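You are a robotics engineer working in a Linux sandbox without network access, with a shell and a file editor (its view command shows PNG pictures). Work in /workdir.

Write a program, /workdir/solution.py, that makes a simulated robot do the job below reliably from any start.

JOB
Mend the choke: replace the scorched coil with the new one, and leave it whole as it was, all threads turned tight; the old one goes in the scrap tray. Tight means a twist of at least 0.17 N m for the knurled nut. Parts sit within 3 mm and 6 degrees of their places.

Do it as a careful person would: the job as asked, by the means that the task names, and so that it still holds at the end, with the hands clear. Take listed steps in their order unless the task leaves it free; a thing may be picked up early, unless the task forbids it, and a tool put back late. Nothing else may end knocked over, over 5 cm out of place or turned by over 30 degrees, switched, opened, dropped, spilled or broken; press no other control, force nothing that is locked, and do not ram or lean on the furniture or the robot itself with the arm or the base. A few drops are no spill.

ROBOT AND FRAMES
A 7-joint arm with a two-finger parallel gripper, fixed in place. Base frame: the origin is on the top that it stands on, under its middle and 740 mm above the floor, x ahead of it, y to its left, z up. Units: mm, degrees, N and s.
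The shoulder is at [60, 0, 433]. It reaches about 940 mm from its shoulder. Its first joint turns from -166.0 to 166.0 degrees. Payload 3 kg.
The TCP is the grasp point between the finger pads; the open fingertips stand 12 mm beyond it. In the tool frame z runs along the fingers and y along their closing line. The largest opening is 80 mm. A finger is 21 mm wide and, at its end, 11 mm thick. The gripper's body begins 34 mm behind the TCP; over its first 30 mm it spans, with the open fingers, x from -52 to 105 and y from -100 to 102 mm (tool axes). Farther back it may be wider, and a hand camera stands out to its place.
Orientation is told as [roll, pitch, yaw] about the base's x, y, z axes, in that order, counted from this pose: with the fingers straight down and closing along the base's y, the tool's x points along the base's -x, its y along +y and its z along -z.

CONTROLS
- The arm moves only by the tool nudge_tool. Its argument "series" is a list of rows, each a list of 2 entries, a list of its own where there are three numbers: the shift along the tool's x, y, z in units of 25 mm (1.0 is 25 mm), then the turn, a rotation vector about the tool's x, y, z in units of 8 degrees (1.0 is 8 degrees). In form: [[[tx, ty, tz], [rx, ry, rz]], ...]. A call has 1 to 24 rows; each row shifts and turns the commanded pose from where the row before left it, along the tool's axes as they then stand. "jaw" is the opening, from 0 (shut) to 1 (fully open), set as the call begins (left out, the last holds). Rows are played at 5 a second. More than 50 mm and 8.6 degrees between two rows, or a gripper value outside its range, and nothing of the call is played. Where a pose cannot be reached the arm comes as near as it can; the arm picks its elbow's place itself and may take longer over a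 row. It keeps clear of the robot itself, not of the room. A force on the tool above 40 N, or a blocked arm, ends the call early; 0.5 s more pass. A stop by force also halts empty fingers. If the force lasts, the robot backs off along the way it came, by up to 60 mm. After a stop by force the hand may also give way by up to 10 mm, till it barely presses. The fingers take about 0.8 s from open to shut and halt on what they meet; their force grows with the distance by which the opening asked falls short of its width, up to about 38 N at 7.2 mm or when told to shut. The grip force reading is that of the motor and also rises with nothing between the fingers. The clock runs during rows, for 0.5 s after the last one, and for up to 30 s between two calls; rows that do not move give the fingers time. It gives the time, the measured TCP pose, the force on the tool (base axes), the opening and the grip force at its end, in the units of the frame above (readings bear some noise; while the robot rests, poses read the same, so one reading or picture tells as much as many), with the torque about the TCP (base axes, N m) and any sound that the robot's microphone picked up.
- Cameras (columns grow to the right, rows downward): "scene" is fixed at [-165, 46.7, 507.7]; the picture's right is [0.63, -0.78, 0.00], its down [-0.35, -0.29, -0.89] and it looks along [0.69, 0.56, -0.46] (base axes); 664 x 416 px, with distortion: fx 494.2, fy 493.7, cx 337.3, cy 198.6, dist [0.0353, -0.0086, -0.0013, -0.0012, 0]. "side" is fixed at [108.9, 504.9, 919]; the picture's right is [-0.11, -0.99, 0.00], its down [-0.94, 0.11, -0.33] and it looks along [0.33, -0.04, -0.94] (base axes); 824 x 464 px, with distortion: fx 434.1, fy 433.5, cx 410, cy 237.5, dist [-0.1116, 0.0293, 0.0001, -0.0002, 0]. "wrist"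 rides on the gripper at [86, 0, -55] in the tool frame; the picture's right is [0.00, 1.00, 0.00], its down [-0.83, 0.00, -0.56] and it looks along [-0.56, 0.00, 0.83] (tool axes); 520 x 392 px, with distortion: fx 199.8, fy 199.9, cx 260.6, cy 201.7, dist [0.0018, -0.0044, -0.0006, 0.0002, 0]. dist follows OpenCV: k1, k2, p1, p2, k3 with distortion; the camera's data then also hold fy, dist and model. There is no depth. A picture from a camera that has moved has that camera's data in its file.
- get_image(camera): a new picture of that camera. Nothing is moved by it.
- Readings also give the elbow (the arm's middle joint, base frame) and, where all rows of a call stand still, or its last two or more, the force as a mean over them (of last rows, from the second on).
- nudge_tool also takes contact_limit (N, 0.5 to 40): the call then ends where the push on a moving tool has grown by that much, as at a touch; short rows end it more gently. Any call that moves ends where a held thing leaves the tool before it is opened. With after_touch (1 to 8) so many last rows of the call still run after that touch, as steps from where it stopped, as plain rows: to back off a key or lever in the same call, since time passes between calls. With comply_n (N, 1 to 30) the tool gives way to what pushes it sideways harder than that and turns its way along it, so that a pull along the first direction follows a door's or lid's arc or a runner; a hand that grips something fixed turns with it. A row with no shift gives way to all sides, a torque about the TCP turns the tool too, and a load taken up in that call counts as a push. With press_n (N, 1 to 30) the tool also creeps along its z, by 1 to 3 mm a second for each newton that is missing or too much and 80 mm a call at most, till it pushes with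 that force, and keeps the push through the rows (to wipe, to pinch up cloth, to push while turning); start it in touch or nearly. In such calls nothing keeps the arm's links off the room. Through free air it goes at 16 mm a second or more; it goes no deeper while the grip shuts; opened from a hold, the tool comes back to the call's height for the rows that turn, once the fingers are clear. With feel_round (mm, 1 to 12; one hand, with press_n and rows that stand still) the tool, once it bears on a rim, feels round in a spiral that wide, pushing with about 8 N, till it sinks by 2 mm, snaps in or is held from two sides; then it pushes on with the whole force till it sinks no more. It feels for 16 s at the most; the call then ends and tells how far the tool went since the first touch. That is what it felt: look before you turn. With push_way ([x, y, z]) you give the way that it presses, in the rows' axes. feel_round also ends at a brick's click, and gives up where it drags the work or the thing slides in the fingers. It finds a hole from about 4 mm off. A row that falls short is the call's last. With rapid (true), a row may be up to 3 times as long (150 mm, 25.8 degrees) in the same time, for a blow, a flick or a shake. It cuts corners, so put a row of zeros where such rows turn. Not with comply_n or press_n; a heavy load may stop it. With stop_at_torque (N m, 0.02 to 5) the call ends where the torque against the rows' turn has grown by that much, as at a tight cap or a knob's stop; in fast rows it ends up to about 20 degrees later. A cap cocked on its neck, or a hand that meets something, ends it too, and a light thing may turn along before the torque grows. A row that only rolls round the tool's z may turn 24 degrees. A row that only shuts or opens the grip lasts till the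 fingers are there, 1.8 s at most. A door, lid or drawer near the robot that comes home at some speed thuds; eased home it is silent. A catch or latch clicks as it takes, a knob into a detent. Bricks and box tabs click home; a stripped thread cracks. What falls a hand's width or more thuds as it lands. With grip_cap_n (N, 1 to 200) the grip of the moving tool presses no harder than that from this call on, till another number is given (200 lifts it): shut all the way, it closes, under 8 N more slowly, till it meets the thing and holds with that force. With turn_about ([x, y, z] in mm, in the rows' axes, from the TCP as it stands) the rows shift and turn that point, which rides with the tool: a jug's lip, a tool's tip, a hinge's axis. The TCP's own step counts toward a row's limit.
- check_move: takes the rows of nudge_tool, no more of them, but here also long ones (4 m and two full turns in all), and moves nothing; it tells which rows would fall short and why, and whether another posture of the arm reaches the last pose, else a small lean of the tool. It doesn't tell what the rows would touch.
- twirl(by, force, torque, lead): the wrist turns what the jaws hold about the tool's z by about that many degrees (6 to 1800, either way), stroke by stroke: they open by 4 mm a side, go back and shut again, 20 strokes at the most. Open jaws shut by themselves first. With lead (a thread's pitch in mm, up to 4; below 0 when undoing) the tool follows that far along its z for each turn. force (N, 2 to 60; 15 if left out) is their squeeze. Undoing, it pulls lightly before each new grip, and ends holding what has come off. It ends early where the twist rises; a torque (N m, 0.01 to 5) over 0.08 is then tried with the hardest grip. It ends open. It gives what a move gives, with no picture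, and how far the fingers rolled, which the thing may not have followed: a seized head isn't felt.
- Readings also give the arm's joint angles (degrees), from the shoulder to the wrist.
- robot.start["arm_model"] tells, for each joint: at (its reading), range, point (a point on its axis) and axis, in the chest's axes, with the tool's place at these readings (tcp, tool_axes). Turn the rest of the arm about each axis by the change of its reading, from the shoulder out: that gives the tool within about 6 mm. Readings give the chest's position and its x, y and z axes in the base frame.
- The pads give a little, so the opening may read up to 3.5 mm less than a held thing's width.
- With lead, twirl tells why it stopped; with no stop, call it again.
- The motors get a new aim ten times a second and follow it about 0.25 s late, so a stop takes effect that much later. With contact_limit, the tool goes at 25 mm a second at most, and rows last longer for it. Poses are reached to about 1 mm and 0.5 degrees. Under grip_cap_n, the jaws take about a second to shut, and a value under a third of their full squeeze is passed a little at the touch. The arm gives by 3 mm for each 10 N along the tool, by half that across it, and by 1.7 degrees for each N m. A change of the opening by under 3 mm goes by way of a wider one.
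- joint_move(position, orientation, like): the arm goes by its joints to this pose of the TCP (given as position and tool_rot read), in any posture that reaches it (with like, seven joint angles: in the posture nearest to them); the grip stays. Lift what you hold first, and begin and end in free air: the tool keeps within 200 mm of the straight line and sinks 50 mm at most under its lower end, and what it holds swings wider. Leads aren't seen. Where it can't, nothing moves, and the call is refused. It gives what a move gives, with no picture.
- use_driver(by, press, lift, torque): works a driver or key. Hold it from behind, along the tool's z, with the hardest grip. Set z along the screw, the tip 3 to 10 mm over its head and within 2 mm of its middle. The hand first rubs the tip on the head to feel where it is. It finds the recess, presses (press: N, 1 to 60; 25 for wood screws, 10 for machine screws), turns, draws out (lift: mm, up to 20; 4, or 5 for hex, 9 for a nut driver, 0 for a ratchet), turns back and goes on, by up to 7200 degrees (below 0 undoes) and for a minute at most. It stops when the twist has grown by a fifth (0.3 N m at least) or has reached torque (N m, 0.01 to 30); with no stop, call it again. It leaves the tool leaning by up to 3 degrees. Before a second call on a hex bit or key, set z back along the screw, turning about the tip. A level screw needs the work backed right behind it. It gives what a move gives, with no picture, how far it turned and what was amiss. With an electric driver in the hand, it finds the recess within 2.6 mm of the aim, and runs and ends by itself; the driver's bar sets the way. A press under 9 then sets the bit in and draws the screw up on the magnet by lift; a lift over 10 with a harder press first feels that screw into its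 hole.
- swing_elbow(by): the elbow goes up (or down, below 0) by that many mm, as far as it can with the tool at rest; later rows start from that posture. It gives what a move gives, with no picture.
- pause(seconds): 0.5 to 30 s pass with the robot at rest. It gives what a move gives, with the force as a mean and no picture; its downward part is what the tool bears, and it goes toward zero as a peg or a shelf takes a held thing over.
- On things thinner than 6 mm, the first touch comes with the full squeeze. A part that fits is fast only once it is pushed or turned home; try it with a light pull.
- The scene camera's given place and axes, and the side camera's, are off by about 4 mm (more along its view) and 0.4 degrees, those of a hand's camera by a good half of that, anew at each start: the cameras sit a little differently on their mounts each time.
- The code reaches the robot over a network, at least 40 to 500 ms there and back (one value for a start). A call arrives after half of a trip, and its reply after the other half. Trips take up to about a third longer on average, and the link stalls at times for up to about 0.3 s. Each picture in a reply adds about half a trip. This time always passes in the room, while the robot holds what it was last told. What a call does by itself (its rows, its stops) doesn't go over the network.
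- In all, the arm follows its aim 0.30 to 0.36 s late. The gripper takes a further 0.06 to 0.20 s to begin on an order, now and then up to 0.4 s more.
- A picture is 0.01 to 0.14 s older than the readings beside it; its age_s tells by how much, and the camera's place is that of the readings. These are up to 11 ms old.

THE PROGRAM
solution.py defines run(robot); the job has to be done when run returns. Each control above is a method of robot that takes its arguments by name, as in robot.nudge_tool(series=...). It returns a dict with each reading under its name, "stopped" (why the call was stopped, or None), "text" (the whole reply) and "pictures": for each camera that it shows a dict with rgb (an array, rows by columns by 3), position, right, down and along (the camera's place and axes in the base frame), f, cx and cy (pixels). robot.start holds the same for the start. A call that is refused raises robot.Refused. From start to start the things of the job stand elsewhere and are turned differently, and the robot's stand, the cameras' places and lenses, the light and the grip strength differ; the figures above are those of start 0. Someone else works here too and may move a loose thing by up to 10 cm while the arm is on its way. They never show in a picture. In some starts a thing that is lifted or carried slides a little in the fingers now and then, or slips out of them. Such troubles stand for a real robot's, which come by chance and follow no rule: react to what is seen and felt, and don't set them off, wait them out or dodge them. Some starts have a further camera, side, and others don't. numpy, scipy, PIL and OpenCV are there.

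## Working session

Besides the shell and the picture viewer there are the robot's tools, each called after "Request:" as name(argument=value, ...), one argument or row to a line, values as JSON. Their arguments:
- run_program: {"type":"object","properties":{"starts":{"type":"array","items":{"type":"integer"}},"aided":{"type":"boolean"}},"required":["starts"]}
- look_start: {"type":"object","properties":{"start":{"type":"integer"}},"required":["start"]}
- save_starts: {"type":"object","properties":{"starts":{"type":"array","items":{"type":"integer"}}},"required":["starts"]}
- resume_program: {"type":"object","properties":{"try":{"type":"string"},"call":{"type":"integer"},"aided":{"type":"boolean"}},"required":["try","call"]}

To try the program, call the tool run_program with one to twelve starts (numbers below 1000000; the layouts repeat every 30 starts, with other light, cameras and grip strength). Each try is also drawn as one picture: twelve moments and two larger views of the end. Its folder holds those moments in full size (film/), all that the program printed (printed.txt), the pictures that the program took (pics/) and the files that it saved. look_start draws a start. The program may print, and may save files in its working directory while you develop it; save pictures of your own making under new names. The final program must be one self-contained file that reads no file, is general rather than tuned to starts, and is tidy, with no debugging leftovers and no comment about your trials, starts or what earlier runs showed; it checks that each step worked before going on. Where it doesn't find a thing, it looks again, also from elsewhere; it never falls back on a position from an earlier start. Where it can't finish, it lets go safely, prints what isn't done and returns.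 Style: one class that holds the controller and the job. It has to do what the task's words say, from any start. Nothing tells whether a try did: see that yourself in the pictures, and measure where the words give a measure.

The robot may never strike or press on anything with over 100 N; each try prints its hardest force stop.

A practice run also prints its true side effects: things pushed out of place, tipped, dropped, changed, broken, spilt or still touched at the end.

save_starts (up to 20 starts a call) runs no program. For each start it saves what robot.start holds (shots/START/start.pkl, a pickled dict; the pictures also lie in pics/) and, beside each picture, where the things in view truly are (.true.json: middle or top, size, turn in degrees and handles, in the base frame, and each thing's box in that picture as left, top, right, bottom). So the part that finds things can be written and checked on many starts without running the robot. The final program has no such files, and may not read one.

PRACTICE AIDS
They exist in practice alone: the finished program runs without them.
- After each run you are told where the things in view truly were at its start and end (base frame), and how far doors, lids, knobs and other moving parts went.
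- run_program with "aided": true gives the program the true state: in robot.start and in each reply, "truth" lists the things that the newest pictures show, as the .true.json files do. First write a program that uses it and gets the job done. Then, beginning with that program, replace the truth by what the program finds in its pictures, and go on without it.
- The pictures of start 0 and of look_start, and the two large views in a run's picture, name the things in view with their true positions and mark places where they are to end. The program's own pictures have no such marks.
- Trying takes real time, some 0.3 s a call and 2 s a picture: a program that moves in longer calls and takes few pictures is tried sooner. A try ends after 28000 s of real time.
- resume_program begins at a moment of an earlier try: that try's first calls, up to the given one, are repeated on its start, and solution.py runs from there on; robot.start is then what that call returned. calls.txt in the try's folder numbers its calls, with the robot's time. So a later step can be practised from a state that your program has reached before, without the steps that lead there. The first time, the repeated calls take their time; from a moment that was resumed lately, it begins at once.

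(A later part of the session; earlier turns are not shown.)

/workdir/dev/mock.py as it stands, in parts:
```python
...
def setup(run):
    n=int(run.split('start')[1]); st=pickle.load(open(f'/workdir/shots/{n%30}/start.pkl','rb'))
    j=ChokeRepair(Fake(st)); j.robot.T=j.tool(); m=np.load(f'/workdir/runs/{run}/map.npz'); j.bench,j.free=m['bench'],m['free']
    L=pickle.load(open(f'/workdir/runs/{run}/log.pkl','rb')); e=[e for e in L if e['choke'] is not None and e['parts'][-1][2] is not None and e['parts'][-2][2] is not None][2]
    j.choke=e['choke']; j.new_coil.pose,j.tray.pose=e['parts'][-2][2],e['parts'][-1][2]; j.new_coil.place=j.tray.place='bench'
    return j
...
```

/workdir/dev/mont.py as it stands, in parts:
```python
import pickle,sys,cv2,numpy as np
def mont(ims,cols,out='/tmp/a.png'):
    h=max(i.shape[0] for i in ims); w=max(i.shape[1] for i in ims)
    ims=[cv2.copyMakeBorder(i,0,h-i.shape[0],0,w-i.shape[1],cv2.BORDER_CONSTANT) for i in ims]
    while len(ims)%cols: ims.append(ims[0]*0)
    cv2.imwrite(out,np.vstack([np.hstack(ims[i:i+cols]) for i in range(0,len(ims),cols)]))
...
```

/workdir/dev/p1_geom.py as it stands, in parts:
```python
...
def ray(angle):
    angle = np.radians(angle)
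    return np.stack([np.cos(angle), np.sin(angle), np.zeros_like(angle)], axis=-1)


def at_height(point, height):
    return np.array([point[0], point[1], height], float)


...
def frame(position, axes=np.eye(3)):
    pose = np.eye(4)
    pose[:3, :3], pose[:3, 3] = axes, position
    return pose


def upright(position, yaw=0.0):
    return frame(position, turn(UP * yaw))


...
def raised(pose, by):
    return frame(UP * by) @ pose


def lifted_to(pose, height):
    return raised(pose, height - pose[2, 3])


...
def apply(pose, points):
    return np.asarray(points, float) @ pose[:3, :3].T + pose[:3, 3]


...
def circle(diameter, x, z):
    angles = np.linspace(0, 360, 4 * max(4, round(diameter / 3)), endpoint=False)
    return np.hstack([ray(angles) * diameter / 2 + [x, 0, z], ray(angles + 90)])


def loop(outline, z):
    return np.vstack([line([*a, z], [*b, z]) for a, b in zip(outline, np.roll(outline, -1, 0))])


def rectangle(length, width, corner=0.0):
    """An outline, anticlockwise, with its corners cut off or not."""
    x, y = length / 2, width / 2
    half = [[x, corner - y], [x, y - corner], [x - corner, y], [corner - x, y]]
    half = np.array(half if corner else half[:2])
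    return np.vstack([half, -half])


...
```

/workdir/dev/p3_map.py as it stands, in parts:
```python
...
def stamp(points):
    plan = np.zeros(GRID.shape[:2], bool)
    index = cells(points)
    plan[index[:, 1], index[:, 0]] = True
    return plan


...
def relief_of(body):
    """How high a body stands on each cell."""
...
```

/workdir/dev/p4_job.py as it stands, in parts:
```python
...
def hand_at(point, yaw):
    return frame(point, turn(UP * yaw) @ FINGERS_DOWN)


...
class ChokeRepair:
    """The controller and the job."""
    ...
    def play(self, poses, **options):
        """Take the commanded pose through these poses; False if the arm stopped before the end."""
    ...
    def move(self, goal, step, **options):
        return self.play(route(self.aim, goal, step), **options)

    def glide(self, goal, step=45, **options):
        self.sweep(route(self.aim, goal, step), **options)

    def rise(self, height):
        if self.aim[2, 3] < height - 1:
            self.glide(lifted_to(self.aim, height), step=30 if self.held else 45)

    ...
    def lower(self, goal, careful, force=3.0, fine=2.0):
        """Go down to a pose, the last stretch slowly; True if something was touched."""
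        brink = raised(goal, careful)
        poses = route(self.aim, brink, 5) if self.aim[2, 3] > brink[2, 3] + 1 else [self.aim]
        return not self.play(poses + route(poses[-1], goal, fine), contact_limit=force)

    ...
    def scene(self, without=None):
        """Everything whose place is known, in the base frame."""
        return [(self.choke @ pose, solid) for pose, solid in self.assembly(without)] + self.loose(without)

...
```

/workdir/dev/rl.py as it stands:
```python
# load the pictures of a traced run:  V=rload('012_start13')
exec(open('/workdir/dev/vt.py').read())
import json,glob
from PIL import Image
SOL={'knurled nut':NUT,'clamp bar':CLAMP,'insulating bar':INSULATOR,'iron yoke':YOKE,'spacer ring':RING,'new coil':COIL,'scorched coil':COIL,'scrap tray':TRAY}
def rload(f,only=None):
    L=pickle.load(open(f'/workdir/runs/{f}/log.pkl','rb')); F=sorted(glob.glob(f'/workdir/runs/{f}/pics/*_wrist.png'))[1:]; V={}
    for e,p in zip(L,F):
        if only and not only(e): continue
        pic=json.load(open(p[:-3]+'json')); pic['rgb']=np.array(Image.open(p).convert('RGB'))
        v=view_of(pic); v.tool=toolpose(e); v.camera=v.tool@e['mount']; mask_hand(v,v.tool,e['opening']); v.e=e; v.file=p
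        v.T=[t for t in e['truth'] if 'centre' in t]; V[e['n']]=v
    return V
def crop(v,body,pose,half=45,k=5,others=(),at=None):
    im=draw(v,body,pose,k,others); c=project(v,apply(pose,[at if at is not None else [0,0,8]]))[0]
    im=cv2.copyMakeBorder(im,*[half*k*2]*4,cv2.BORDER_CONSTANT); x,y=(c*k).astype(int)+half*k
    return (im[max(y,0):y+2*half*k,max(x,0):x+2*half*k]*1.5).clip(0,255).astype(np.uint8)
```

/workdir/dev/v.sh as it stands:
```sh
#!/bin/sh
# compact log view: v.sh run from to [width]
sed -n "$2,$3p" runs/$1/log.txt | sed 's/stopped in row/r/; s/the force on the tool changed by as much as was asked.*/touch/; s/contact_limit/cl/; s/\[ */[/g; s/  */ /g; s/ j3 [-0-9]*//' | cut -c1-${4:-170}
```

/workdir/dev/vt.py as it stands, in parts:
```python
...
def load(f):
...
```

View /workdir/runs/020_start28/film.png

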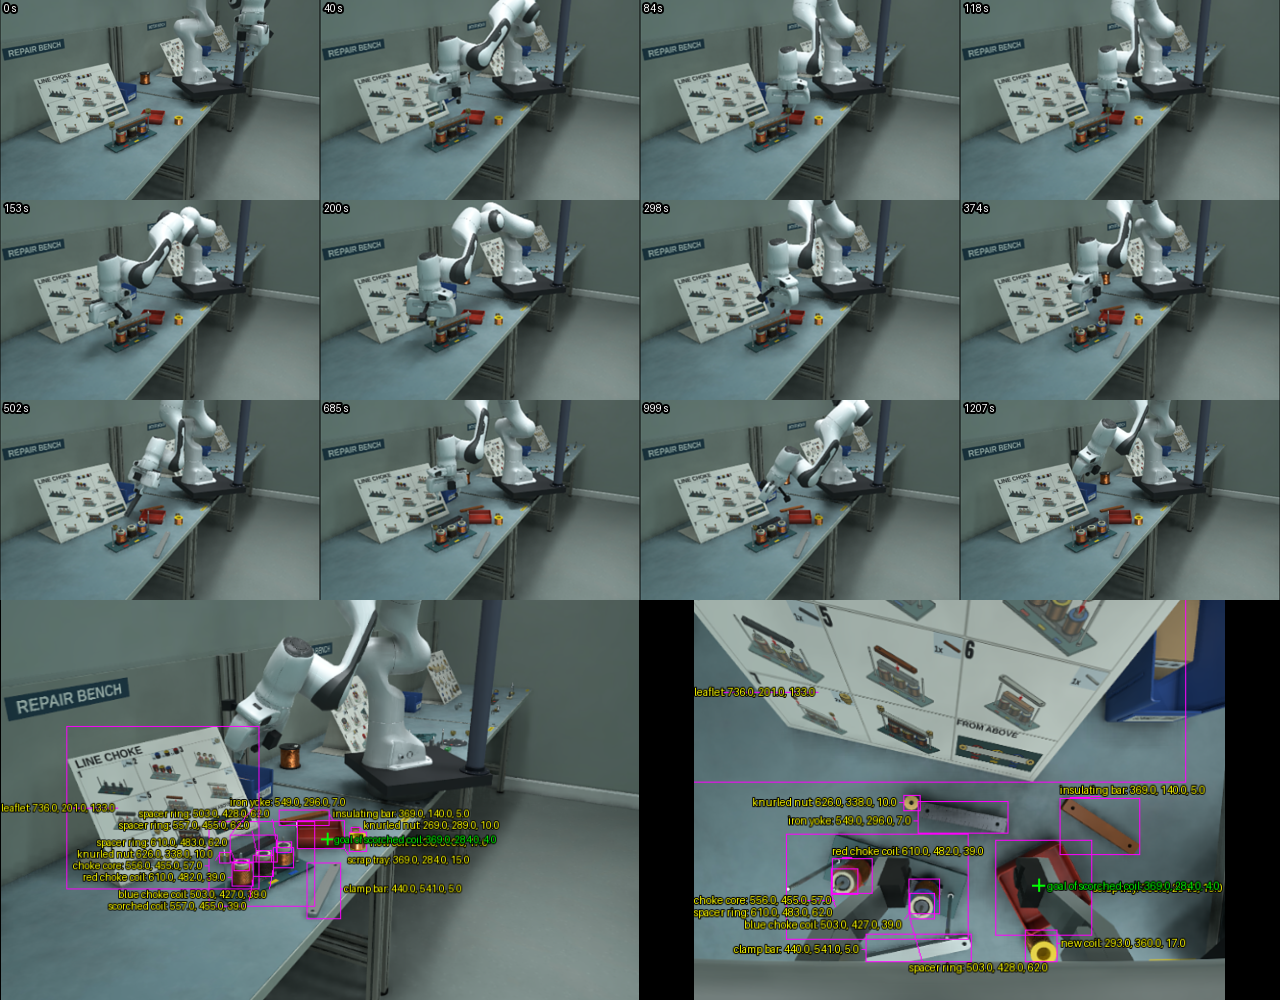

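View /workdir/runs/020_start18/film.png

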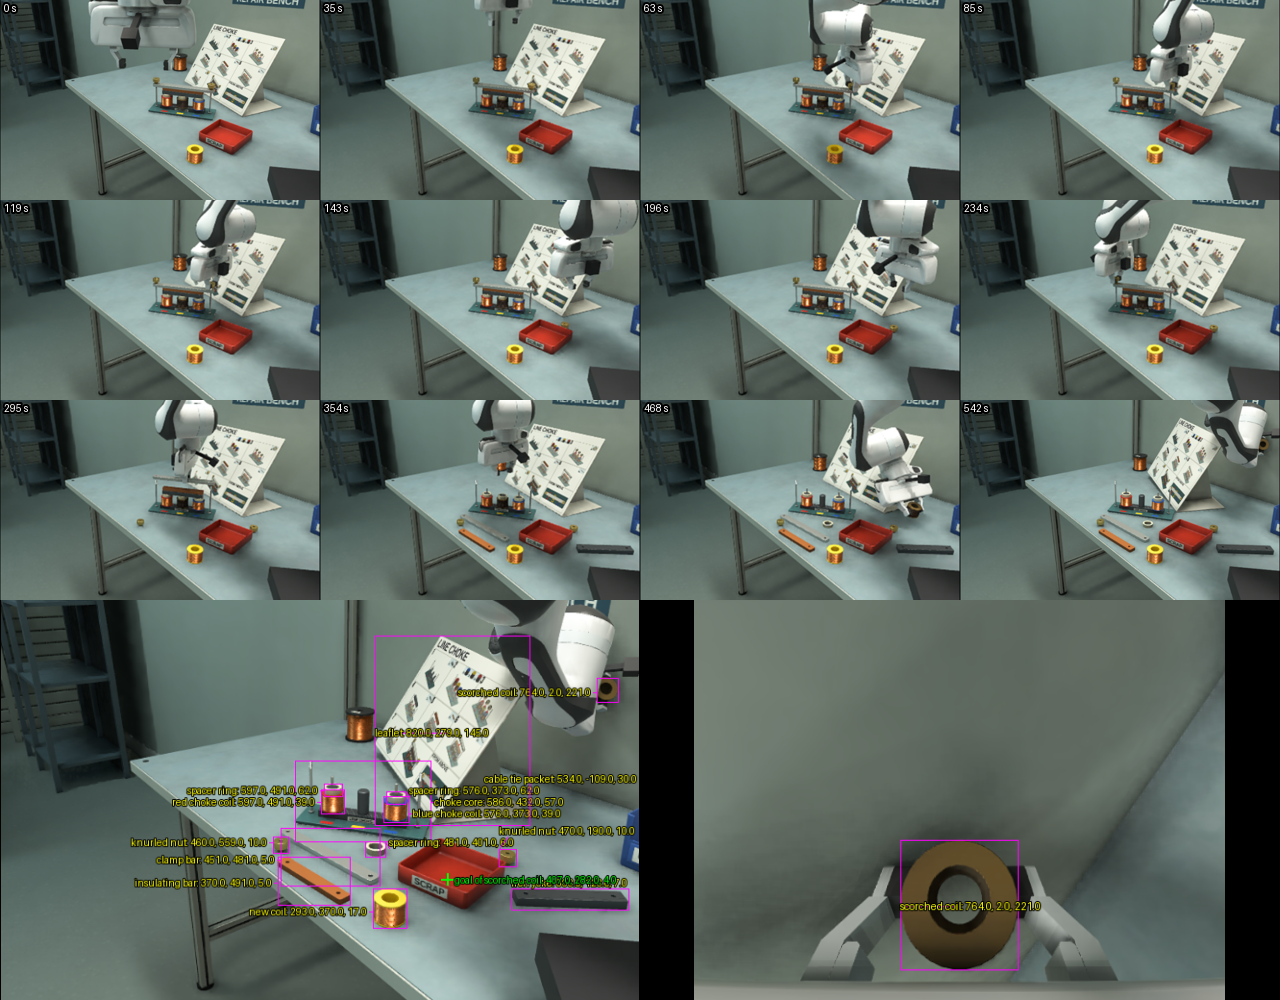

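```bash
cd /workdir; cat > /tmp/m.py <<'E'
exec(open('/workdir/dev/loc.py').read())
ims=[]
for run in sorted(glob.glob('/workdir/runs/020_start*')):
    run=run.split('/')[-1]
    j=setup(run)
    im=np.zeros(j.bench.shape+(3,),np.uint8); im[j.free]=(70,70,70); im[j.bench]+=np.uint8([0,70,0])
    im[relief_of(j.scene())>0]=(0,0,255)
    L=pickle.load(open(f'/workdir/runs/{run}/log.pkl','rb'))
    seen={}
    for e in L[:12]:
        for t in e['truth']:
            if 'centre' in t and t['name'] not in seen: seen[t['name']]=t
    for n,t in seen.items():
        if any(k in n for k in('coil','ring','nut','bar','yoke','core','tray')): continue
        P=upright(np.array(t['centre']),t['yaw']); 
        pts=apply(P,loop(rectangle(*t['size'][:2]),0)[:,:3]); im[stamp(pts)]=(255,255,255)
        if run.endswith('18'): print(n,t)
    cv2.circle(im,(212,200),156,(255,255,0),1)
    im=cv2.resize(im[130:,150:][::-1],None,fx=1.5,fy=1.5,interpolation=0)
    cv2.putText(im,run[-2:],(5,20),0,0.6,(255,255,255)); ims.append(im)
cv2.imwrite('/tmp/a.png',np.vstack([np.hstack(ims[i:i+4]) for i in(0,4,8)]))
E
python3 /tmp/m.py
```

```text
leaflet {'name': 'leaflet', 'centre': [799.0, 251.0, 133.0], 'size': [420.0, 193.0, 265.0], 'yaw': -146.0, 'tilt': 0, 'foot_top_z': [0.0, 265.0]}
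parts bin {'name': 'parts bin', 'centre': [520.0, -95.0, 45.0], 'size': [125.0, 200.0, 90.0], 'yaw': -135.0, 'tilt': 0, 'foot_top_z': [0.0, 90.0], 'handles': [[451.0, -27.0, 46.0]]}
```

View /tmp/a.png

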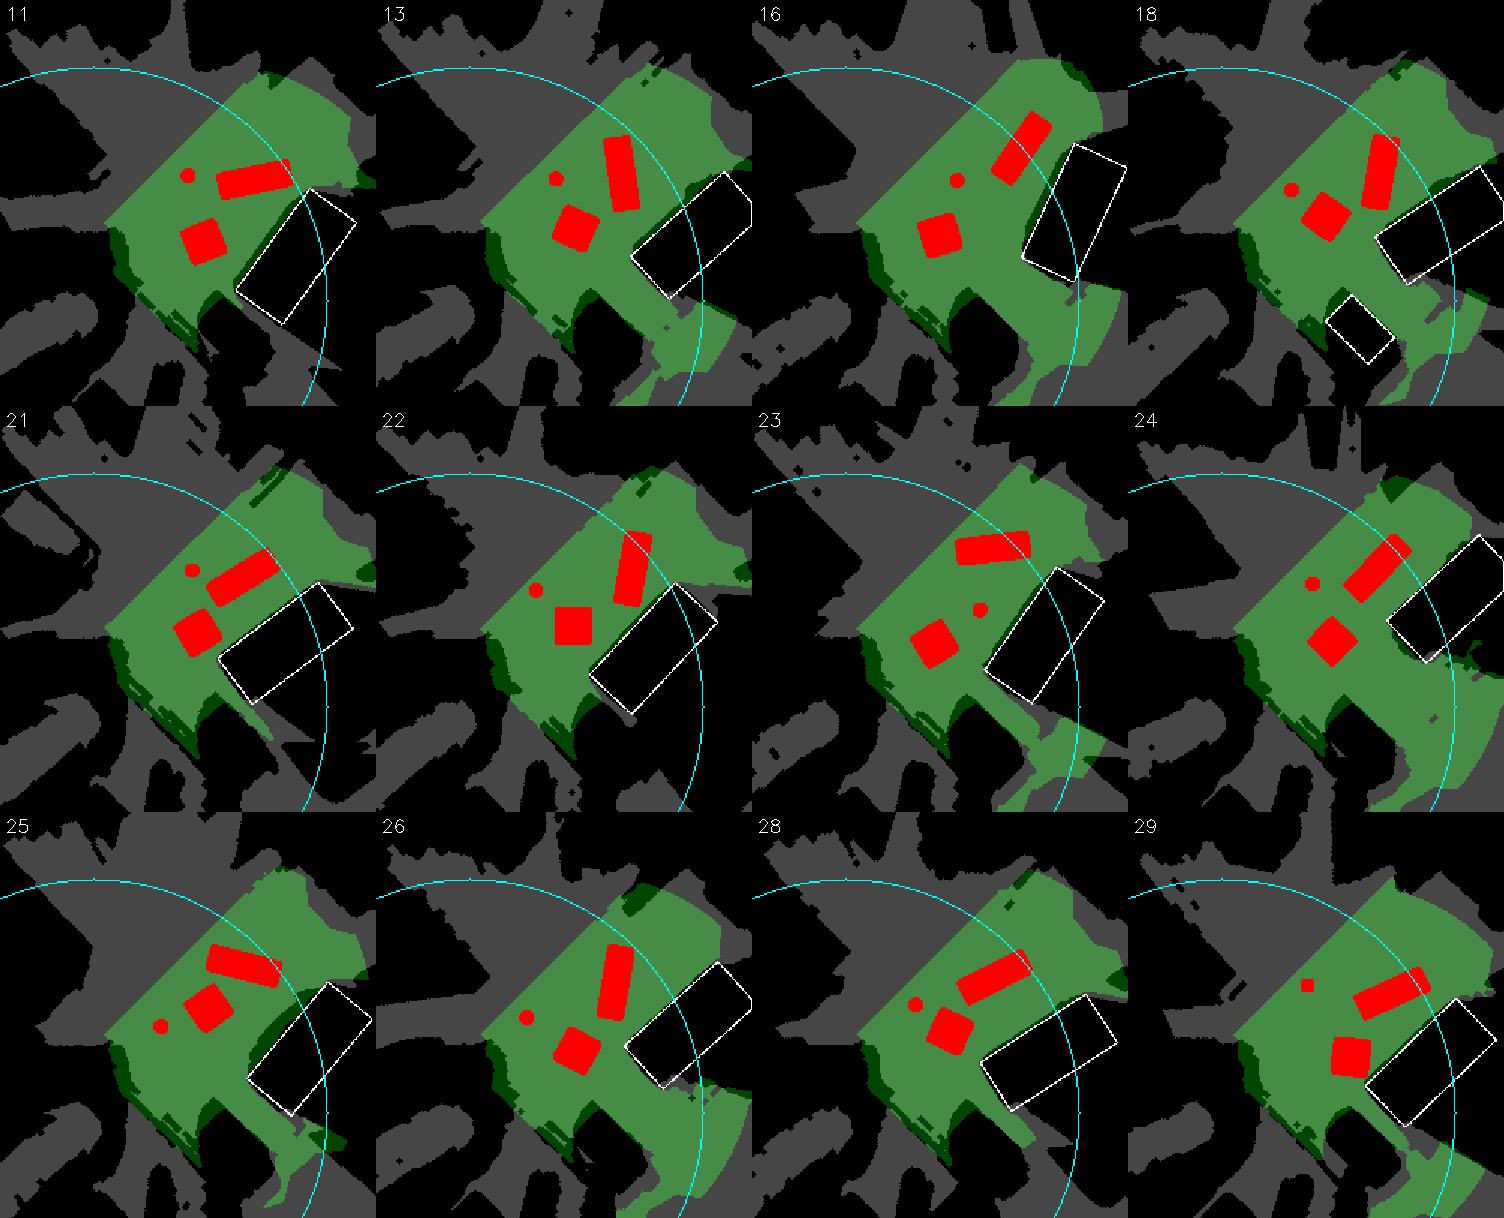

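```bash
cd /workdir; grep -E '^ *#(16[4-9]|17[0-9]|18[0-5]|197|20[0-2]|21[89]|22[1-3]) ' runs/020_start28/log.txt | sed 's/  */ /g' | awk '{printf "%s ",$1; for(i=1;i<=NF;i++) if($i=="j3") printf "j3=%s | ",$(i+1)}'; echo; grep -E '^ *#(171|202) ' runs/020_start28/log.txt; echo; dev/v.sh 020_start26 296 330 170 | grep -v look; ls runs/020_start28/film
```

```text
#164 j3=-22 | #165 j3=8 | #166 j3=10 | #167 #168 j3=-18 | #169 j3=-18 | #170 j3=-23 | #171 j3=-21 | #172 j3=-22 | #173 j3=-20 | #174 j3=-22 | #175 j3=-18 | #176 j3=-22 | #177 j3=-17 | #178 j3=-21 | #179 j3=-14 | #180 j3=-18 | #181 j3=-14 | #182 j3=-14 | #183 j3=-17 | #184 j3=-17 | #185 j3=5 | #197 j3=-18 | #200 j3=-20 | #201 j3=-20 | #202 j3=-20 | #218 j3=14 | #219 j3=-16 | #221 j3=-17 | #222 j3=-17 | #223 j3=-17 | 
  #171 491s n16 [497.4 308.5 141.5] 23.4 e [144.2 233.2  17.9] [-2.5  9.5 -0.1] F [-0.7 -0.5 -3. ] T0.04 op 25.6 j3 -21  STOP stopped in row 4: the force on the tool passed its limit at 40 N (the readings are from after the stop); the commanded pose is now the measured one stops so far: 1, the hardest at 40 N stopped in row 4: the force on the tool passed its limit at 40 N (the readings are from after the stop); the commanded pose is now the measured one
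   #202 570s n9 [528.2 291.4  28.2] -29.9 e [-30.5 -17.4  -0.2] [-0.1  0.2  0. ] F [ 0.  -0.8  0.6] T0.01 op 0.0 j3 -20 press_n=10 push_way=[0.26,-0.00,0.97] STOP stopped in row 4: the force on the tool passed its limit at 40 N (the readings are from after the stop); the commanded pose is now the measured one stops so far: 3, the hardest at 40 N stopped in row 4: the force on the tool passed its limit at 40 N (the readings are from after the stop); the commanded pose is now the measured one

 > is_down
 = True []
 #195 507s n2 [546.6 434.9 69.7] 45.3 e [0. 0. 0.] [0. 0. 0.] F [0. -0. 0.] T0.01 op 46.2 jaw=0.58 
 #196 508s n3 [546.9 435. 160.1] 45.3 e [0.3 0.1 0.1] [0.1 -0.1 -0.1] F [-0.2 0.1 0.5] T0.04 op 46.2 
 > on_seat spacer ring [view]
 = True [(0.85, 84), '147/148/126']
> put_on iron yoke
 > pick_up iron yoke
 > plan_grasp iron yoke
 = (array([289.5, 239.9, 14. ]), 80, array([0., 0., -0.]), 'usual', 0, 26, 0)
 #198 512s n8 [289.4 238.3 145.5] 80.2 e [-0.1 -1.6 0.5] [0.2 -0.1 -0. ] F [-0.5 -0.4 -1.1] T0.00 op 40.1 jaw=0.50 
 #199 513s n2 [289.7 239.3 99.1] 80.2 e [0.2 -0.6 0.1] [-0. 0.3 -0. ] F [-0.4 -0.1 -0.1] T0.02 op 40.1 jaw=0.50 
 > see iron yoke [view] [289.5 239.9 0. ] 130
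 = True <[289.8 240.5 0. ] 80.2> ERR [-0.2 0.5 0. ] yaw 0.2 tilt 0 [(0.65, 159), '72/81/85', (0.38, 159), '78/89/94', (0.41, 150), '66/74/78', (0.13, 164), '99/116/121', 
 #201 519s n19 [290. 240.8 13.9] 80.2 e [0.2 0.3 -0.1] [-0. 0.3 0. ] F [-1.1 -0.3 0.3] T0.01 op 40.1 cl=5 
 #202 521s n2 [289.6 241. 14. ] 80.2 e [-0.2 0.5 0. ] [0.1 -0. 0. ] F [-0.4 0.1 2. ] T0.01 op 25.8 jaw=0.00 
 > insert
 #203 522s n14 [288.9 240.4 14.8] 80.2 e [-257.6 -194.8 -124.2] [0.2 0.4 -0.1] F [-2.9 -2.7 0.3] T-0.04 op 25.8 STOP r 1: the force on the tool passed its limit at 40 N (
 !! InterruptedError the arm was stopped on its way
> back_off
 #204 523s n6 [290.1 241.2 14. ] 80.2 e [1.2 0.8 -151. ] [0. -0.3 -0. ] F [0.8 -0.7 -0.4] T0.01 op 25.8 STOP r 2: the force on the tool passed its limit at 40 N (the read
> put_on iron yoke
 > insert
 #205 525s n1 [290.1 241.7 34.6] 80.2 e [0. 0.5 -0.5] [0.1 -0. 0. ] F [0. -0.5 -4.1] T0.00 op 25.8 stops so far: 2, the hardest at 40 N
 INDUCED iron yoke [-233.7 220.4 20.6]
 #206 527s n2 [313.9 258.3 56.8] 80.2 e [0.5 -0.5 0.5] [0. -0.1 -0. ] F [-0.3 0.1 0.5] T0.00 op 30.7 jaw=0.39 stops so far: 2, the hardest at 40 N
 #207 529s n2 [313.9 258.2 56.7] 80.2 e [0.5 -0.6 0.4] [0. -0.1 -0. ] F [0.4 -0.2 -0. ] T0.02 op 0.1 jaw=0.00 stops so far: 2, the hardest at 40 N
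 !! InterruptedError the iron yoke slipped out of the fingers
> back_off
 #208 530s n2 [313.9 258.2 56.7] 80.2 e [0.5 -0.6 0.4] [0. -0.1 -0. ] F [0. 0.1 -0. ] T0.01 op 39.7 jaw=0.50 stops so far: 2, the hardest at 40 N
 #209 532s n3 [313.7 259.1 166.3] 80.2 e [0.3 0.3 1.3] [0. -0.1 -0. ] F [0.3 0.1 -0.4] T0.01 op 39.7 stops so far: 2, the hardest at 40 N
> put_on iron yoke
 > hunt iron yoke
00_0s.png
01_40s.png
02_84s.png
03_118s.png
04_153s.png
05_200s.png
06_298s.png
07_374s.png
08_502s.png
09_685s.png
10_999s.png
11_1207s.png
```

```bash
cd /workdir; python3 - <<'E'
import pickle
for run,ns in (('020_start26',range(196,215)),('020_start28',range(160,228))):
    L=pickle.load(open(f'runs/{run}/log.pkl','rb'))
    for e in L:
        if e['n'] in ns: print(run,e['n'],e['position'],e['tool_rot'],e['joint angles'],e['elbow'])
E
grep -E '^ *#(19[89]|20[0-6]) ' runs/020_start26/log.txt | sed 's/  */ /g' | awk '{printf "%s ",$1; for(i=1;i<=NF;i++) if($i=="j3") printf "j3=%s | ",$(i+1)}'; echo; grep -n 'passed its limit' runs/01[3-9]*/log.txt runs/020_start{11,13,16,21,22,23,24,25,29}/log.txt | sed 's/  */ /g' | cut -c1-190 | head -20
```

```text
020_start26 197 [546.9, 435.0, 160.1] [-0.2, 0.1, 45.2] [70.7, 46.0, -31.6, 100.9, 33.3, 42.9, -23.5] [191.5, 246.5, 602.8]
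020_start26 200 [289.7, 239.3, 99.1] [0.3, 0.1, 80.2] [59.0, 23.3, 0.4, 156.9, 61.6, 0.1, -82.3] [162.1, 171.7, 689.3]
020_start26 212 [315.0, 259.2, 165.6] [0.0, 0.1, -39.3] [112.7, 17.7, -55.4, 157.8, 51.7, 18.7, 47.8] [67.0, 157.5, 722.2]
020_start28 160 [545.3, 331.0, 165.1] [0.1, 0.5, 39.3] [53.8, 33.0, -19.0, 117.5, 19.2, 32.9, -17.9] [221.3, 174.7, 654.7]
020_start28 163 [546.2, 330.3, 164.7] [-0.1, 0.1, -50.8] [70.1, 38.3, -35.5, 116.3, 36.9, 37.0, 60.7] [190.8, 219.7, 639.8]
020_start28 167 [495.4, 305.6, 103.6] [0.0, -30.1, 23.4] [33.2, 41.0, 9.5, 137.3, 28.1, -30.5, -13.0] [279.3, 157.5, 618.9]
020_start28 187 [531.3, 319.2, 167.3] [0.0, 0.0, -50.6] [59.7, 31.6, -24.3, 121.6, 24.5, 31.5, 68.0] [203.0, 177.8, 660.6]
020_start28 190 [531.5, 319.2, 167.5] [0.2, -0.3, 39.1] [40.5, 28.7, -6.0, 122.7, 6.5, 28.6, -9.6] [235.2, 138.8, 669.9]
020_start28 193 [530.3, 320.4, 166.0] [-0.3, -0.1, 129.2] [21.2, 29.4, 12.3, 122.5, -12.1, 28.8, -86.7] [262.9, 98.7, 667.5]
020_start28 196 [530.8, 320.7, 166.2] [0.0, -0.1, -140.9] [4.4, 33.1, 28.6, 121.0, -28.9, 32.7, -165.2] [290.0, 54.8, 656.1]
020_start28 208 [543.5, 323.7, 165.8] [0.3, 0.0, -51.0] [57.5, 32.9, -22.7, 119.1, 23.4, 32.0, 68.9] [212.9, 179.6, 655.8]
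020_start28 211 [540.6, 325.3, 166.0] [-0.2, 0.0, 39.0] [39.2, 30.2, -4.9, 120.0, 4.6, 30.0, -8.0] [242.7, 140.5, 665.3]
020_start28 214 [541.3, 323.3, 166.7] [-0.1, 0.1, 129.1] [20.9, 30.7, 12.4, 120.0, -12.6, 30.4, -86.5] [266.8, 101.6, 664.5]
020_start28 217 [541.1, 323.8, 166.1] [0.1, -0.1, -141.0] [4.2, 34.5, 28.9, 118.8, -29.6, 33.9, -165.1] [294.9, 54.7, 655.9]
#198 j3=-20 | #199 j3=0 | #200 #201 j3=24 | #202 j3=25 | #203 j3=25 | #204 j3=25 | #205 j3=24 | #206 j3=7 | 
runs/020_start16/log.txt:518: #330 806s n2 [391.4 455.1 12.4] 57.8 e [ 0.7 -1. -1.1] [0. 0. 0.] F [-0.6 -0.2 3.5] T0.00 op 23.1 j3 -1 jaw=0.00 STOP stopped in row 1: the force on the tool pa
```

```bash
cd /workdir; for r in 28 11 16 21; do echo == $r; grep -A1 -E 'plan_drag' runs/020_start$r/log.txt | grep ' = ' | sed 's/  */ /g' > /tmp/a.txt; grep -E 'push_way' runs/020_start$r/log.txt | grep -v ' n5 .*e \[ *-\?[0-9]\.' | sed 's/  */ /g; s/push_way=[^ ]*//; s/stopped in//' | cut -c1-150 > /tmp/b.txt; cat /tmp/a.txt /tmp/b.txt; done; grep -n -A1 'locate' runs/020_start28/log.txt | grep ' = ' | cut -c1-80
```

```text
== 28
 = [558.9 375.1 26. ] [0. 0. 0.] [-25. -43.3 0. ] -4.0
 = [524.1 286.7 28.2] [ 0. -15. -0.] [34.6 20. 0. ] -14.0
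 = [523.4 278. 29.4] [ 0. 30. 0.] [34.6 20. 0. ] -12.363448015713011
 = [522.6 277.7 29.4] [-0. 30. 0.] [34.6 20. 0. ] -11.944863728670924
 = [510.6 280.9 29.4] [-0. 30. 0.] [34.6 20. 0. ] -12.363448015713011
 = [514. 285.1 26. ] [0. 0. 0.] [21.2 21.2 0. ] -14.0
 = [536.4 286.5 29.4] [ 0. 30. 0.] [26. 15. 0.] -12.363448015713004
 = [536.2 286.2 29.4] [-0. 30. 0.] [17.3 10. 0. ] -11.944863728670917
 = [557. 312.8 29.4] [ -0. -30. 0.] [17.3 10. 0. ] -14.0
 = [510.9 280.3 29.4] [-0. 30. 0.] [8.7 5. 0. ] -12.363448015713011
 = [545.4 291.2 29.4] [-0. 30. 0.] [8.7 5. 0. ] -11.944863728670917
 = [549.7 293.3 29.4] [ 0. 30. 0.] [5. 8.7 0. ] -13.97114317029974
 #148 425s n10 [537.9 335.4 25.9] 120.2 e [1.4 2.5 0. ] [ 0.2 -0.1 0.1] F [2.4 4.5 9. ] T-0.02 op 0.1 j3 -3 press_n=10  
 #202 570s n9 [528.2 291.4 28.2] -29.9 e [-30.5 -17.4 -0.2] [-0.1 0.2 0. ] F [ 0. -0.8 0.6] T0.01 op 0.0 j3 -20 press_n=10  STOP  row 4: the force on 
 #223 633s n9 [525. 279. 29.6] 135.4 e [-33.9 -18.5 -0.1] [0.1 0.1 0.1] F [0.1 0.1 0.3] T-0.01 op 7.8 j3 -17 press_n=10  STOP  row 3: the force on the
 #244 697s n9 [527.7 282.2 29.7] 104.9 e [-28.3 -15.1 0. ] [ 0.2 -0. 0.1] F [0.8 0.4 1.9] T-0.03 op 0.1 j3 -19 press_n=10  STOP  row 4: the force on t
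 #266 763s n8 [519.3 287.3 29.6] 164.9 e [-25.6 -13.7 0. ] [0.1 0.2 0.1] F [-0.9 0.4 2.2] T0.00 op 0.0 j3 -39 press_n=10  STOP  row 5: the force on th
 #286 824s n6 [516.9 287.9 26.4] -30.2 e [-18.6 -19.2 0.3] [-0.1 0.1 -0.1] F [ 0.7 -0.3 1. ] T-0.01 op 3.6 j3 -22 press_n=10  STOP  row 3: the force o
 #306 885s n6 [538.2 288.7 29.5] 135.2 e [-24.7 -13.5 -0.1] [-0.1 0.1 0. ] F [-0.1 1.6 0.4] T0.00 op 0.2 j3 -30 press_n=10  STOP  row 3: the force on 
 #327 948s n4 [537.1 286.9 30. ] 104.7 e [-16.9 -9.8 0.1] [-0.1 0.1 0. ] F [-1.3 -0.6 -0.7] T0.04 op 0.0 j3 -28 press_n=10  STOP  row 2: the force on 
 #347 1010s n4 [573. 323. 29.5] -30.0 e [-1. 0.1 -0.1] [ 0.1 0.1 -0. ] F [-2.8 -1.7 7.7] T-0.02 op 0.0 j3 -41 press_n=10  stops so far: 9, the hardest
 #367 1072s n3 [510.1 280. 29.7] 164.8 e [-8.7 -4.5 0.1] [-0.1 0.1 0.1] F [-0.7 -0.3 1.3] T-0.03 op 0.3 j3 -36 press_n=10  STOP  row 2: the force on t
 #388 1133s n3 [552.3 295.5 29.8] 104.7 e [-3.1 -0.4 0.2] [-0. 0.2 0. ] F [-0.5 -0.6 0. ] T0.01 op 0.3 j3 -28 press_n=10  STOP  row 3: the force on th
 #409 1197s n2 [551.2 297.2 29.6] 135.1 e [-3.5 -5.7 0. ] [-0.2 0.2 -0. ] F [1.2 0.3 0.9] T0.03 op 0.1 j3 -33 press_n=10  STOP  row 2: the force on th
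== 11
 = [525.5 287.6 26. ] [0. 0. 0.] [-125.6 33.6 0. ] -4.0
 #206 535s n26 [400.5 321.6 26. ] 60.0 e [ 0.7 -0.1 0.2] [ 0. -0.1 -0. ] F [ 4.7 -1.6 9.5] T0.04 op 0.0 j3 -8 press_n=10  
== 16
 = [522.2 463.5 25.4] [ 0. 30. 0.] [-130. 0. 0.] -8.363448015713004
 #309 748s n26 [391.9 465. 25.9] 134.7 e [-0.8 0.2 0.3] [-0.1 0.1 -0.4] F [ 3. -0.8 9.2] T0.03 op 0.0 j3 2 press_n=10  
== 21
 = [498.7 513. 24.2] [ 0. 15. -0.] [-18.1 67.6 0. ] -10.0
 #309 751s n15 [482.1 581.3 24.1] 119.6 e [ 0.9 -0.3 0.1] [ 0. -0.1 -0.1] F [-1.3 -3. 10.4] T-0.02 op 0.3 j3 44 press_n=10  
149-    = [(0.61, [557.0, 454.0, 91.0], 2), (0.46, [526.0, 438.0, 91.0], 2), (0.
214-    = [(0.62, [576.0, 372.0, -1.0], 0), (0.42, [645.0, 550.0, 143.0], 22), (
247-    = [(0.59, [553.0, 331.0, -1.0], 1), (0.51, [571.0, 208.0, 10.0], 77), (0
319-    = [(0.61, [520.0, 279.0, -1.0], 1), (0.46, [580.0, 178.0, 24.0], 44), (0
352-    = [(0.61, [522.0, 280.0, -1.0], 1), (0.51, [579.0, 214.0, 11.0], 78), (0
385-    = [(0.61, [522.0, 280.0, -1.0], 1), (0.38, [571.0, 197.0, 13.0], 92), (0
419-    = [(0.61, [526.0, 282.0, -1.0], 1), (0.5, [570.0, 209.0, 11.0], 78), (0.
452-    = [(0.61, [532.0, 286.0, -1.0], 0), (0.36, [568.0, 427.0, 5.0], 20), (0.
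483-    = [(0.62, [535.0, 288.0, -1.0], 1), (0.34, [564.0, 424.0, 11.0], 22)]
516-    = [(0.59, [535.0, 289.0, -1.0], 1), (0.36, [557.0, 426.0, 2.0], 17), (0.
549-    = [(0.57, [535.0, 289.0, -1.0], 0), (0.36, [565.0, 424.0, 11.0], 22), (0
580-    = [(0.57, [545.0, 294.0, -1.0], 0), (0.35, [541.0, 413.0, 16.0], 97), (0
613-    = [(0.62, [545.0, 294.0, -1.0], 0), (0.31, [553.0, 409.0, 36.0], 87), (0
646-    = [(0.57, [548.0, 295.0, -1.0], 2), (0.31, [549.0, 407.0, 37.0], 87), (0
```

```bash
cd /workdir; sed -n 198,203p runs/020_start28/calls.txt; cp solution.py /tmp/keep.py; cat dev/p1_geom.py dev/p2_parts.py dev/p3_map.py dev/p4_job.py > solution.py; cat >> solution.py <<'E'

np.set_printoptions(suppress=True,precision=1,linewidth=250)
def run(robot):
    st=dict(robot.start)
    if 'wrist' not in st.get('pictures',{}): st['pictures']=robot.get_image(camera='wrist')['pictures']
    robot.start.update(st)
    j=ChokeRepair(robot)
    def show(t):
        l=j.reading; print(t,np.array(l['position']),'F',np.array(l['force']),'op',l['opening'],'J',np.array(l['joint angles']),(l['stopped'] or '')[:30])
    show('start')
    for i in range(8):
        j.move(frame(ray(30)*2)@j.aim,2); show(i)
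E
```

```text
198 559.5 s nudge_tool
199 565.4 s nudge_tool
200 566.9 s nudge_tool
201 568.9 s nudge_tool
202 570.3 s nudge_tool
203 572.0 s nudge_tool
```

Request:
resume_program(
  try="020_start28",
  call=201,
  aided=true,
)

```text
start 28: the program ran to its end; ended at 575 s after 9 calls; force stops 1, the hardest at 40 N; side effects: none; picture: runs/021_start28/film.png
truly, at the start (base frame, mm): choke core middle [557.0, 455.0, 57.0], turned -153.0 degrees; red choke coil middle [610.0, 483.0, 39.0], turned -153.0 degrees; spacer ring middle [610.0, 483.0, 62.0], turned -153.0 degrees; new coil middle [293.0, 360.0, 17.0], turned 110.0 degrees; spacer ring middle [557.0, 455.0, 62.0], turned -153.0 degrees; blue choke coil middle [504.0, 428.0, 39.0], turned -153.0 degrees; spacer ring middle [504.0, 428.0, 62.0], turned -153.0 degrees; iron yoke middle [557.0, 455.0, 74.0], turned -153.0 degrees; insulating bar middle [557.0, 455.0, 86.0], turned -153.0 degrees; clamp bar middle [557.0, 455.0, 96.0], turned -153.0 degrees; knurled nut middle [648.0, 502.0, 111.0], turned -153.0 degrees; knurled nut middle [466.0, 408.0, 111.0], turned -153.0 degrees; scorched coil middle [557.0, 455.0, 39.0], turned -153.0 degrees; scrap tray top [407.0, 272.0, 4.0], turned -118.0 degrees
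truly, at the end (base frame, mm): choke core middle [556.0, 454.0, 57.0], turned -153.0 degrees; red choke coil middle [610.0, 482.0, 39.0], turned -153.0 degrees; spacer ring middle [610.0, 482.0, 62.0], turned -153.0 degrees; new coil middle [293.0, 360.0, 17.0], turned 110.0 degrees; spacer ring middle [556.0, 455.0, 62.0], turned -153.0 degrees; blue choke coil middle [503.0, 427.0, 39.0], turned -153.0 degrees; spacer ring middle [503.0, 427.0, 62.0], turned -153.0 degrees; iron yoke middle [566.0, 348.0, 7.0], turned -144.0 degrees; insulating bar middle [369.0, 140.0, 5.0], turned -168.0 degrees; clamp bar middle [527.0, 500.0, 9.0], turned -153.0 degrees; knurled nut middle [614.0, 351.0, 10.0], turned -35.0 degrees; knurled nut middle [269.0, 289.0, 10.0], turned 68.0 degrees; scorched coil middle [556.0, 455.0, 39.0], turned -153.0 degrees; scrap tray top [402.0, 273.0, 4.0], turned -116.0 degrees; scrap tray middle [402.0, 273.0, 15.0], turned -116.0 degrees; leaflet middle [736.0, 201.0, 133.0], turned -147.0 degrees
start [522.7 281.6  14.3] F [-2.7 -3.2 10.3] op 0.2 J [ 57.1  52.6 -19.5 121.2  10.7   5.5  64.7] 
0 [522.8 281.6  14.3] F [-3.6 -6.3 10.1] op 0.2 J [ 57.2  52.6 -19.5 121.2  10.7   5.6  64.7] 
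1 [524.5 283.7  14.5] F [-7.2 -6.2 13.2] op 0.2 J [ 57.   52.7 -19.4 120.7  10.7   6.1  64.6] 
2 [525.  284.1  14.5] F [ 0.3 -1.3  0.9] op 0.2 J [ 56.9  52.7 -19.4 120.5  10.6   6.3  64.5] stopped in row 1: the force on
3 [526.7 285.8  14.5] F [ 0.1 -0.7 -0.5] op 0.2 J [ 57.   52.9 -19.4 120.1  10.6   6.5  64.7] 
4 [527.7 286.4  14.5] F [-0.4  0.8  1. ] op 0.2 J [ 56.9  53.  -19.5 119.8  10.6   6.7  64.6] 
5 [529.8 287.1  14.5] F [ 0.5 -0.7 -0.3] op 0.2 J [ 56.8  53.1 -19.5 119.4  10.6   7.   64.6] 
6 [531.5 288.7  14.6] F [ 0.7  0.3 -0.7] op 0.2 J [ 56.8  53.3 -19.5 118.9  10.6   7.3  64.6] 
7 [533.7 288.9  14.4] F [-0.7  1.3 -0.4] op 0.2 J [ 56.6  53.4 -19.5 118.6  10.5   7.5  64.5]
```

```bash
cd /workdir; cat dev/p1_geom.py dev/p2_parts.py dev/p3_map.py dev/p4_job.py > solution.py; cat >> solution.py <<'E'

np.set_printoptions(suppress=True,precision=1,linewidth=250)
def run(robot):
    robot.start['pictures']=robot.get_image(camera='wrist')['pictures']
    j=ChokeRepair(robot)
    def show(t):
        l=j.reading; print(t,np.array(l['position']),'F',np.array(l['force']),'op',l['opening'],'J',np.array(l['joint angles'])[[2,4,5]],(l['stopped'] or '')[:30])
    def yoke():
        j.rise(90)
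        t=[t for t in robot.get_image(camera='wrist')['truth']+robot.get_image(camera='side')['truth'] if t['name']=='iron yoke'][0]
        print('  yoke',t['centre'],t['yaw']); return np.array(t['centre'])
    for P,d,L,step in((10,216,60,5),(5,36,40,5),(5,216,40,5),(10,36,40,5),(5,216,40,5),(3,36,40,5),(3,216,40,5),(10,36,40,2),(5,216,40,5),(7,36,40,5)):
        c=yoke(); h=hand_at(at_height(c,26),-54)
        j.glide(lifted_to(h,90)); j.lower(raised(h,-8),14,force=3)
        j.play([j.aim]*4,press_n=P); j.move(frame(ray(d)*L)@j.aim,step,press_n=P); show((P,d,step))
    yoke()
E
sed -i "s/+robot.get_image(camera='side')\['truth'\]/+robot.get_image(camera='scene')['truth']/" solution.py
```

```text
(no output)
```

Request:
resume_program(
  try="020_start28",
  call=201,
  aided=true,
)

```text
start 28: the program crashed; ended at 614 s after 32 calls; force stops 1, the hardest at 40 N; side effects: none; picture: runs/022_start28/film.png
truly, at the start (base frame, mm): choke core middle [557.0, 455.0, 57.0], turned -153.0 degrees; red choke coil middle [610.0, 483.0, 39.0], turned -153.0 degrees; spacer ring middle [610.0, 483.0, 62.0], turned -153.0 degrees; new coil middle [293.0, 360.0, 17.0], turned 110.0 degrees; spacer ring middle [557.0, 455.0, 62.0], turned -153.0 degrees; blue choke coil middle [504.0, 428.0, 39.0], turned -153.0 degrees; spacer ring middle [504.0, 428.0, 62.0], turned -153.0 degrees; iron yoke middle [557.0, 455.0, 74.0], turned -153.0 degrees; insulating bar middle [557.0, 455.0, 86.0], turned -153.0 degrees; clamp bar middle [557.0, 455.0, 96.0], turned -153.0 degrees; knurled nut middle [648.0, 502.0, 111.0], turned -153.0 degrees; knurled nut middle [466.0, 408.0, 111.0], turned -153.0 degrees; scorched coil middle [557.0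, 455.0, 39.0], turned -153.0 degrees; scrap tray top [407.0, 272.0, 4.0], turned -118.0 degrees
truly, at the end (base frame, mm): 
  yoke [566.0, 347.0, 7.0] -143.0
(10, 216, 5) [526.3 318.1  26.2] F [18.9 12.4  9.5] op 0.2 J [-10.5  27.8  21.1] 
  yoke [544.0, 332.0, 7.0] -143.0
(5, 36, 5) [575.2 353.9  26. ] F [-2.7 -1.8  7. ] op 0.2 J [-12.4  23.5  26. ] 
  yoke [559.0, 344.0, 7.0] -143.0
(5, 216, 5) [527.5 322.   26. ] F [4.5 3.8 4.4] op 0.2 J [-10.6  25.6  18.8] 
  yoke [557.0, 343.0, 7.0] -143.0
(10, 36, 5) [570.3 353.9  25.9] F [ 0.4 -0.2  1.4] op 0.3 J [-12.   23.2  25.6] stopped in row 6: the force on
Traceback (most recent call last):
  File "solution.py", line 1691, in run
    c=yoke(); h=hand_at(at_height(c,26),-54)
  File "solution.py", line 1688, in yoke
    t=[t for t in robot.get_image(camera='wrist')['truth']+robot.get_image(camera='scene')['truth'] if t['name']=='iron yoke'][0]
      ~~~~~~~~~~~~~~~~~~~~~~~~~~~~~~~~~~~~~~~~~~~~~~~~~~~~~~~~~~~~~~~~~~~~~~~~~~~~~~~~~~~~~~~~~~~~~~~~~~~~~~~~~~~~~~~~~~~~~~~~^^^
IndexError: list index out of range
```

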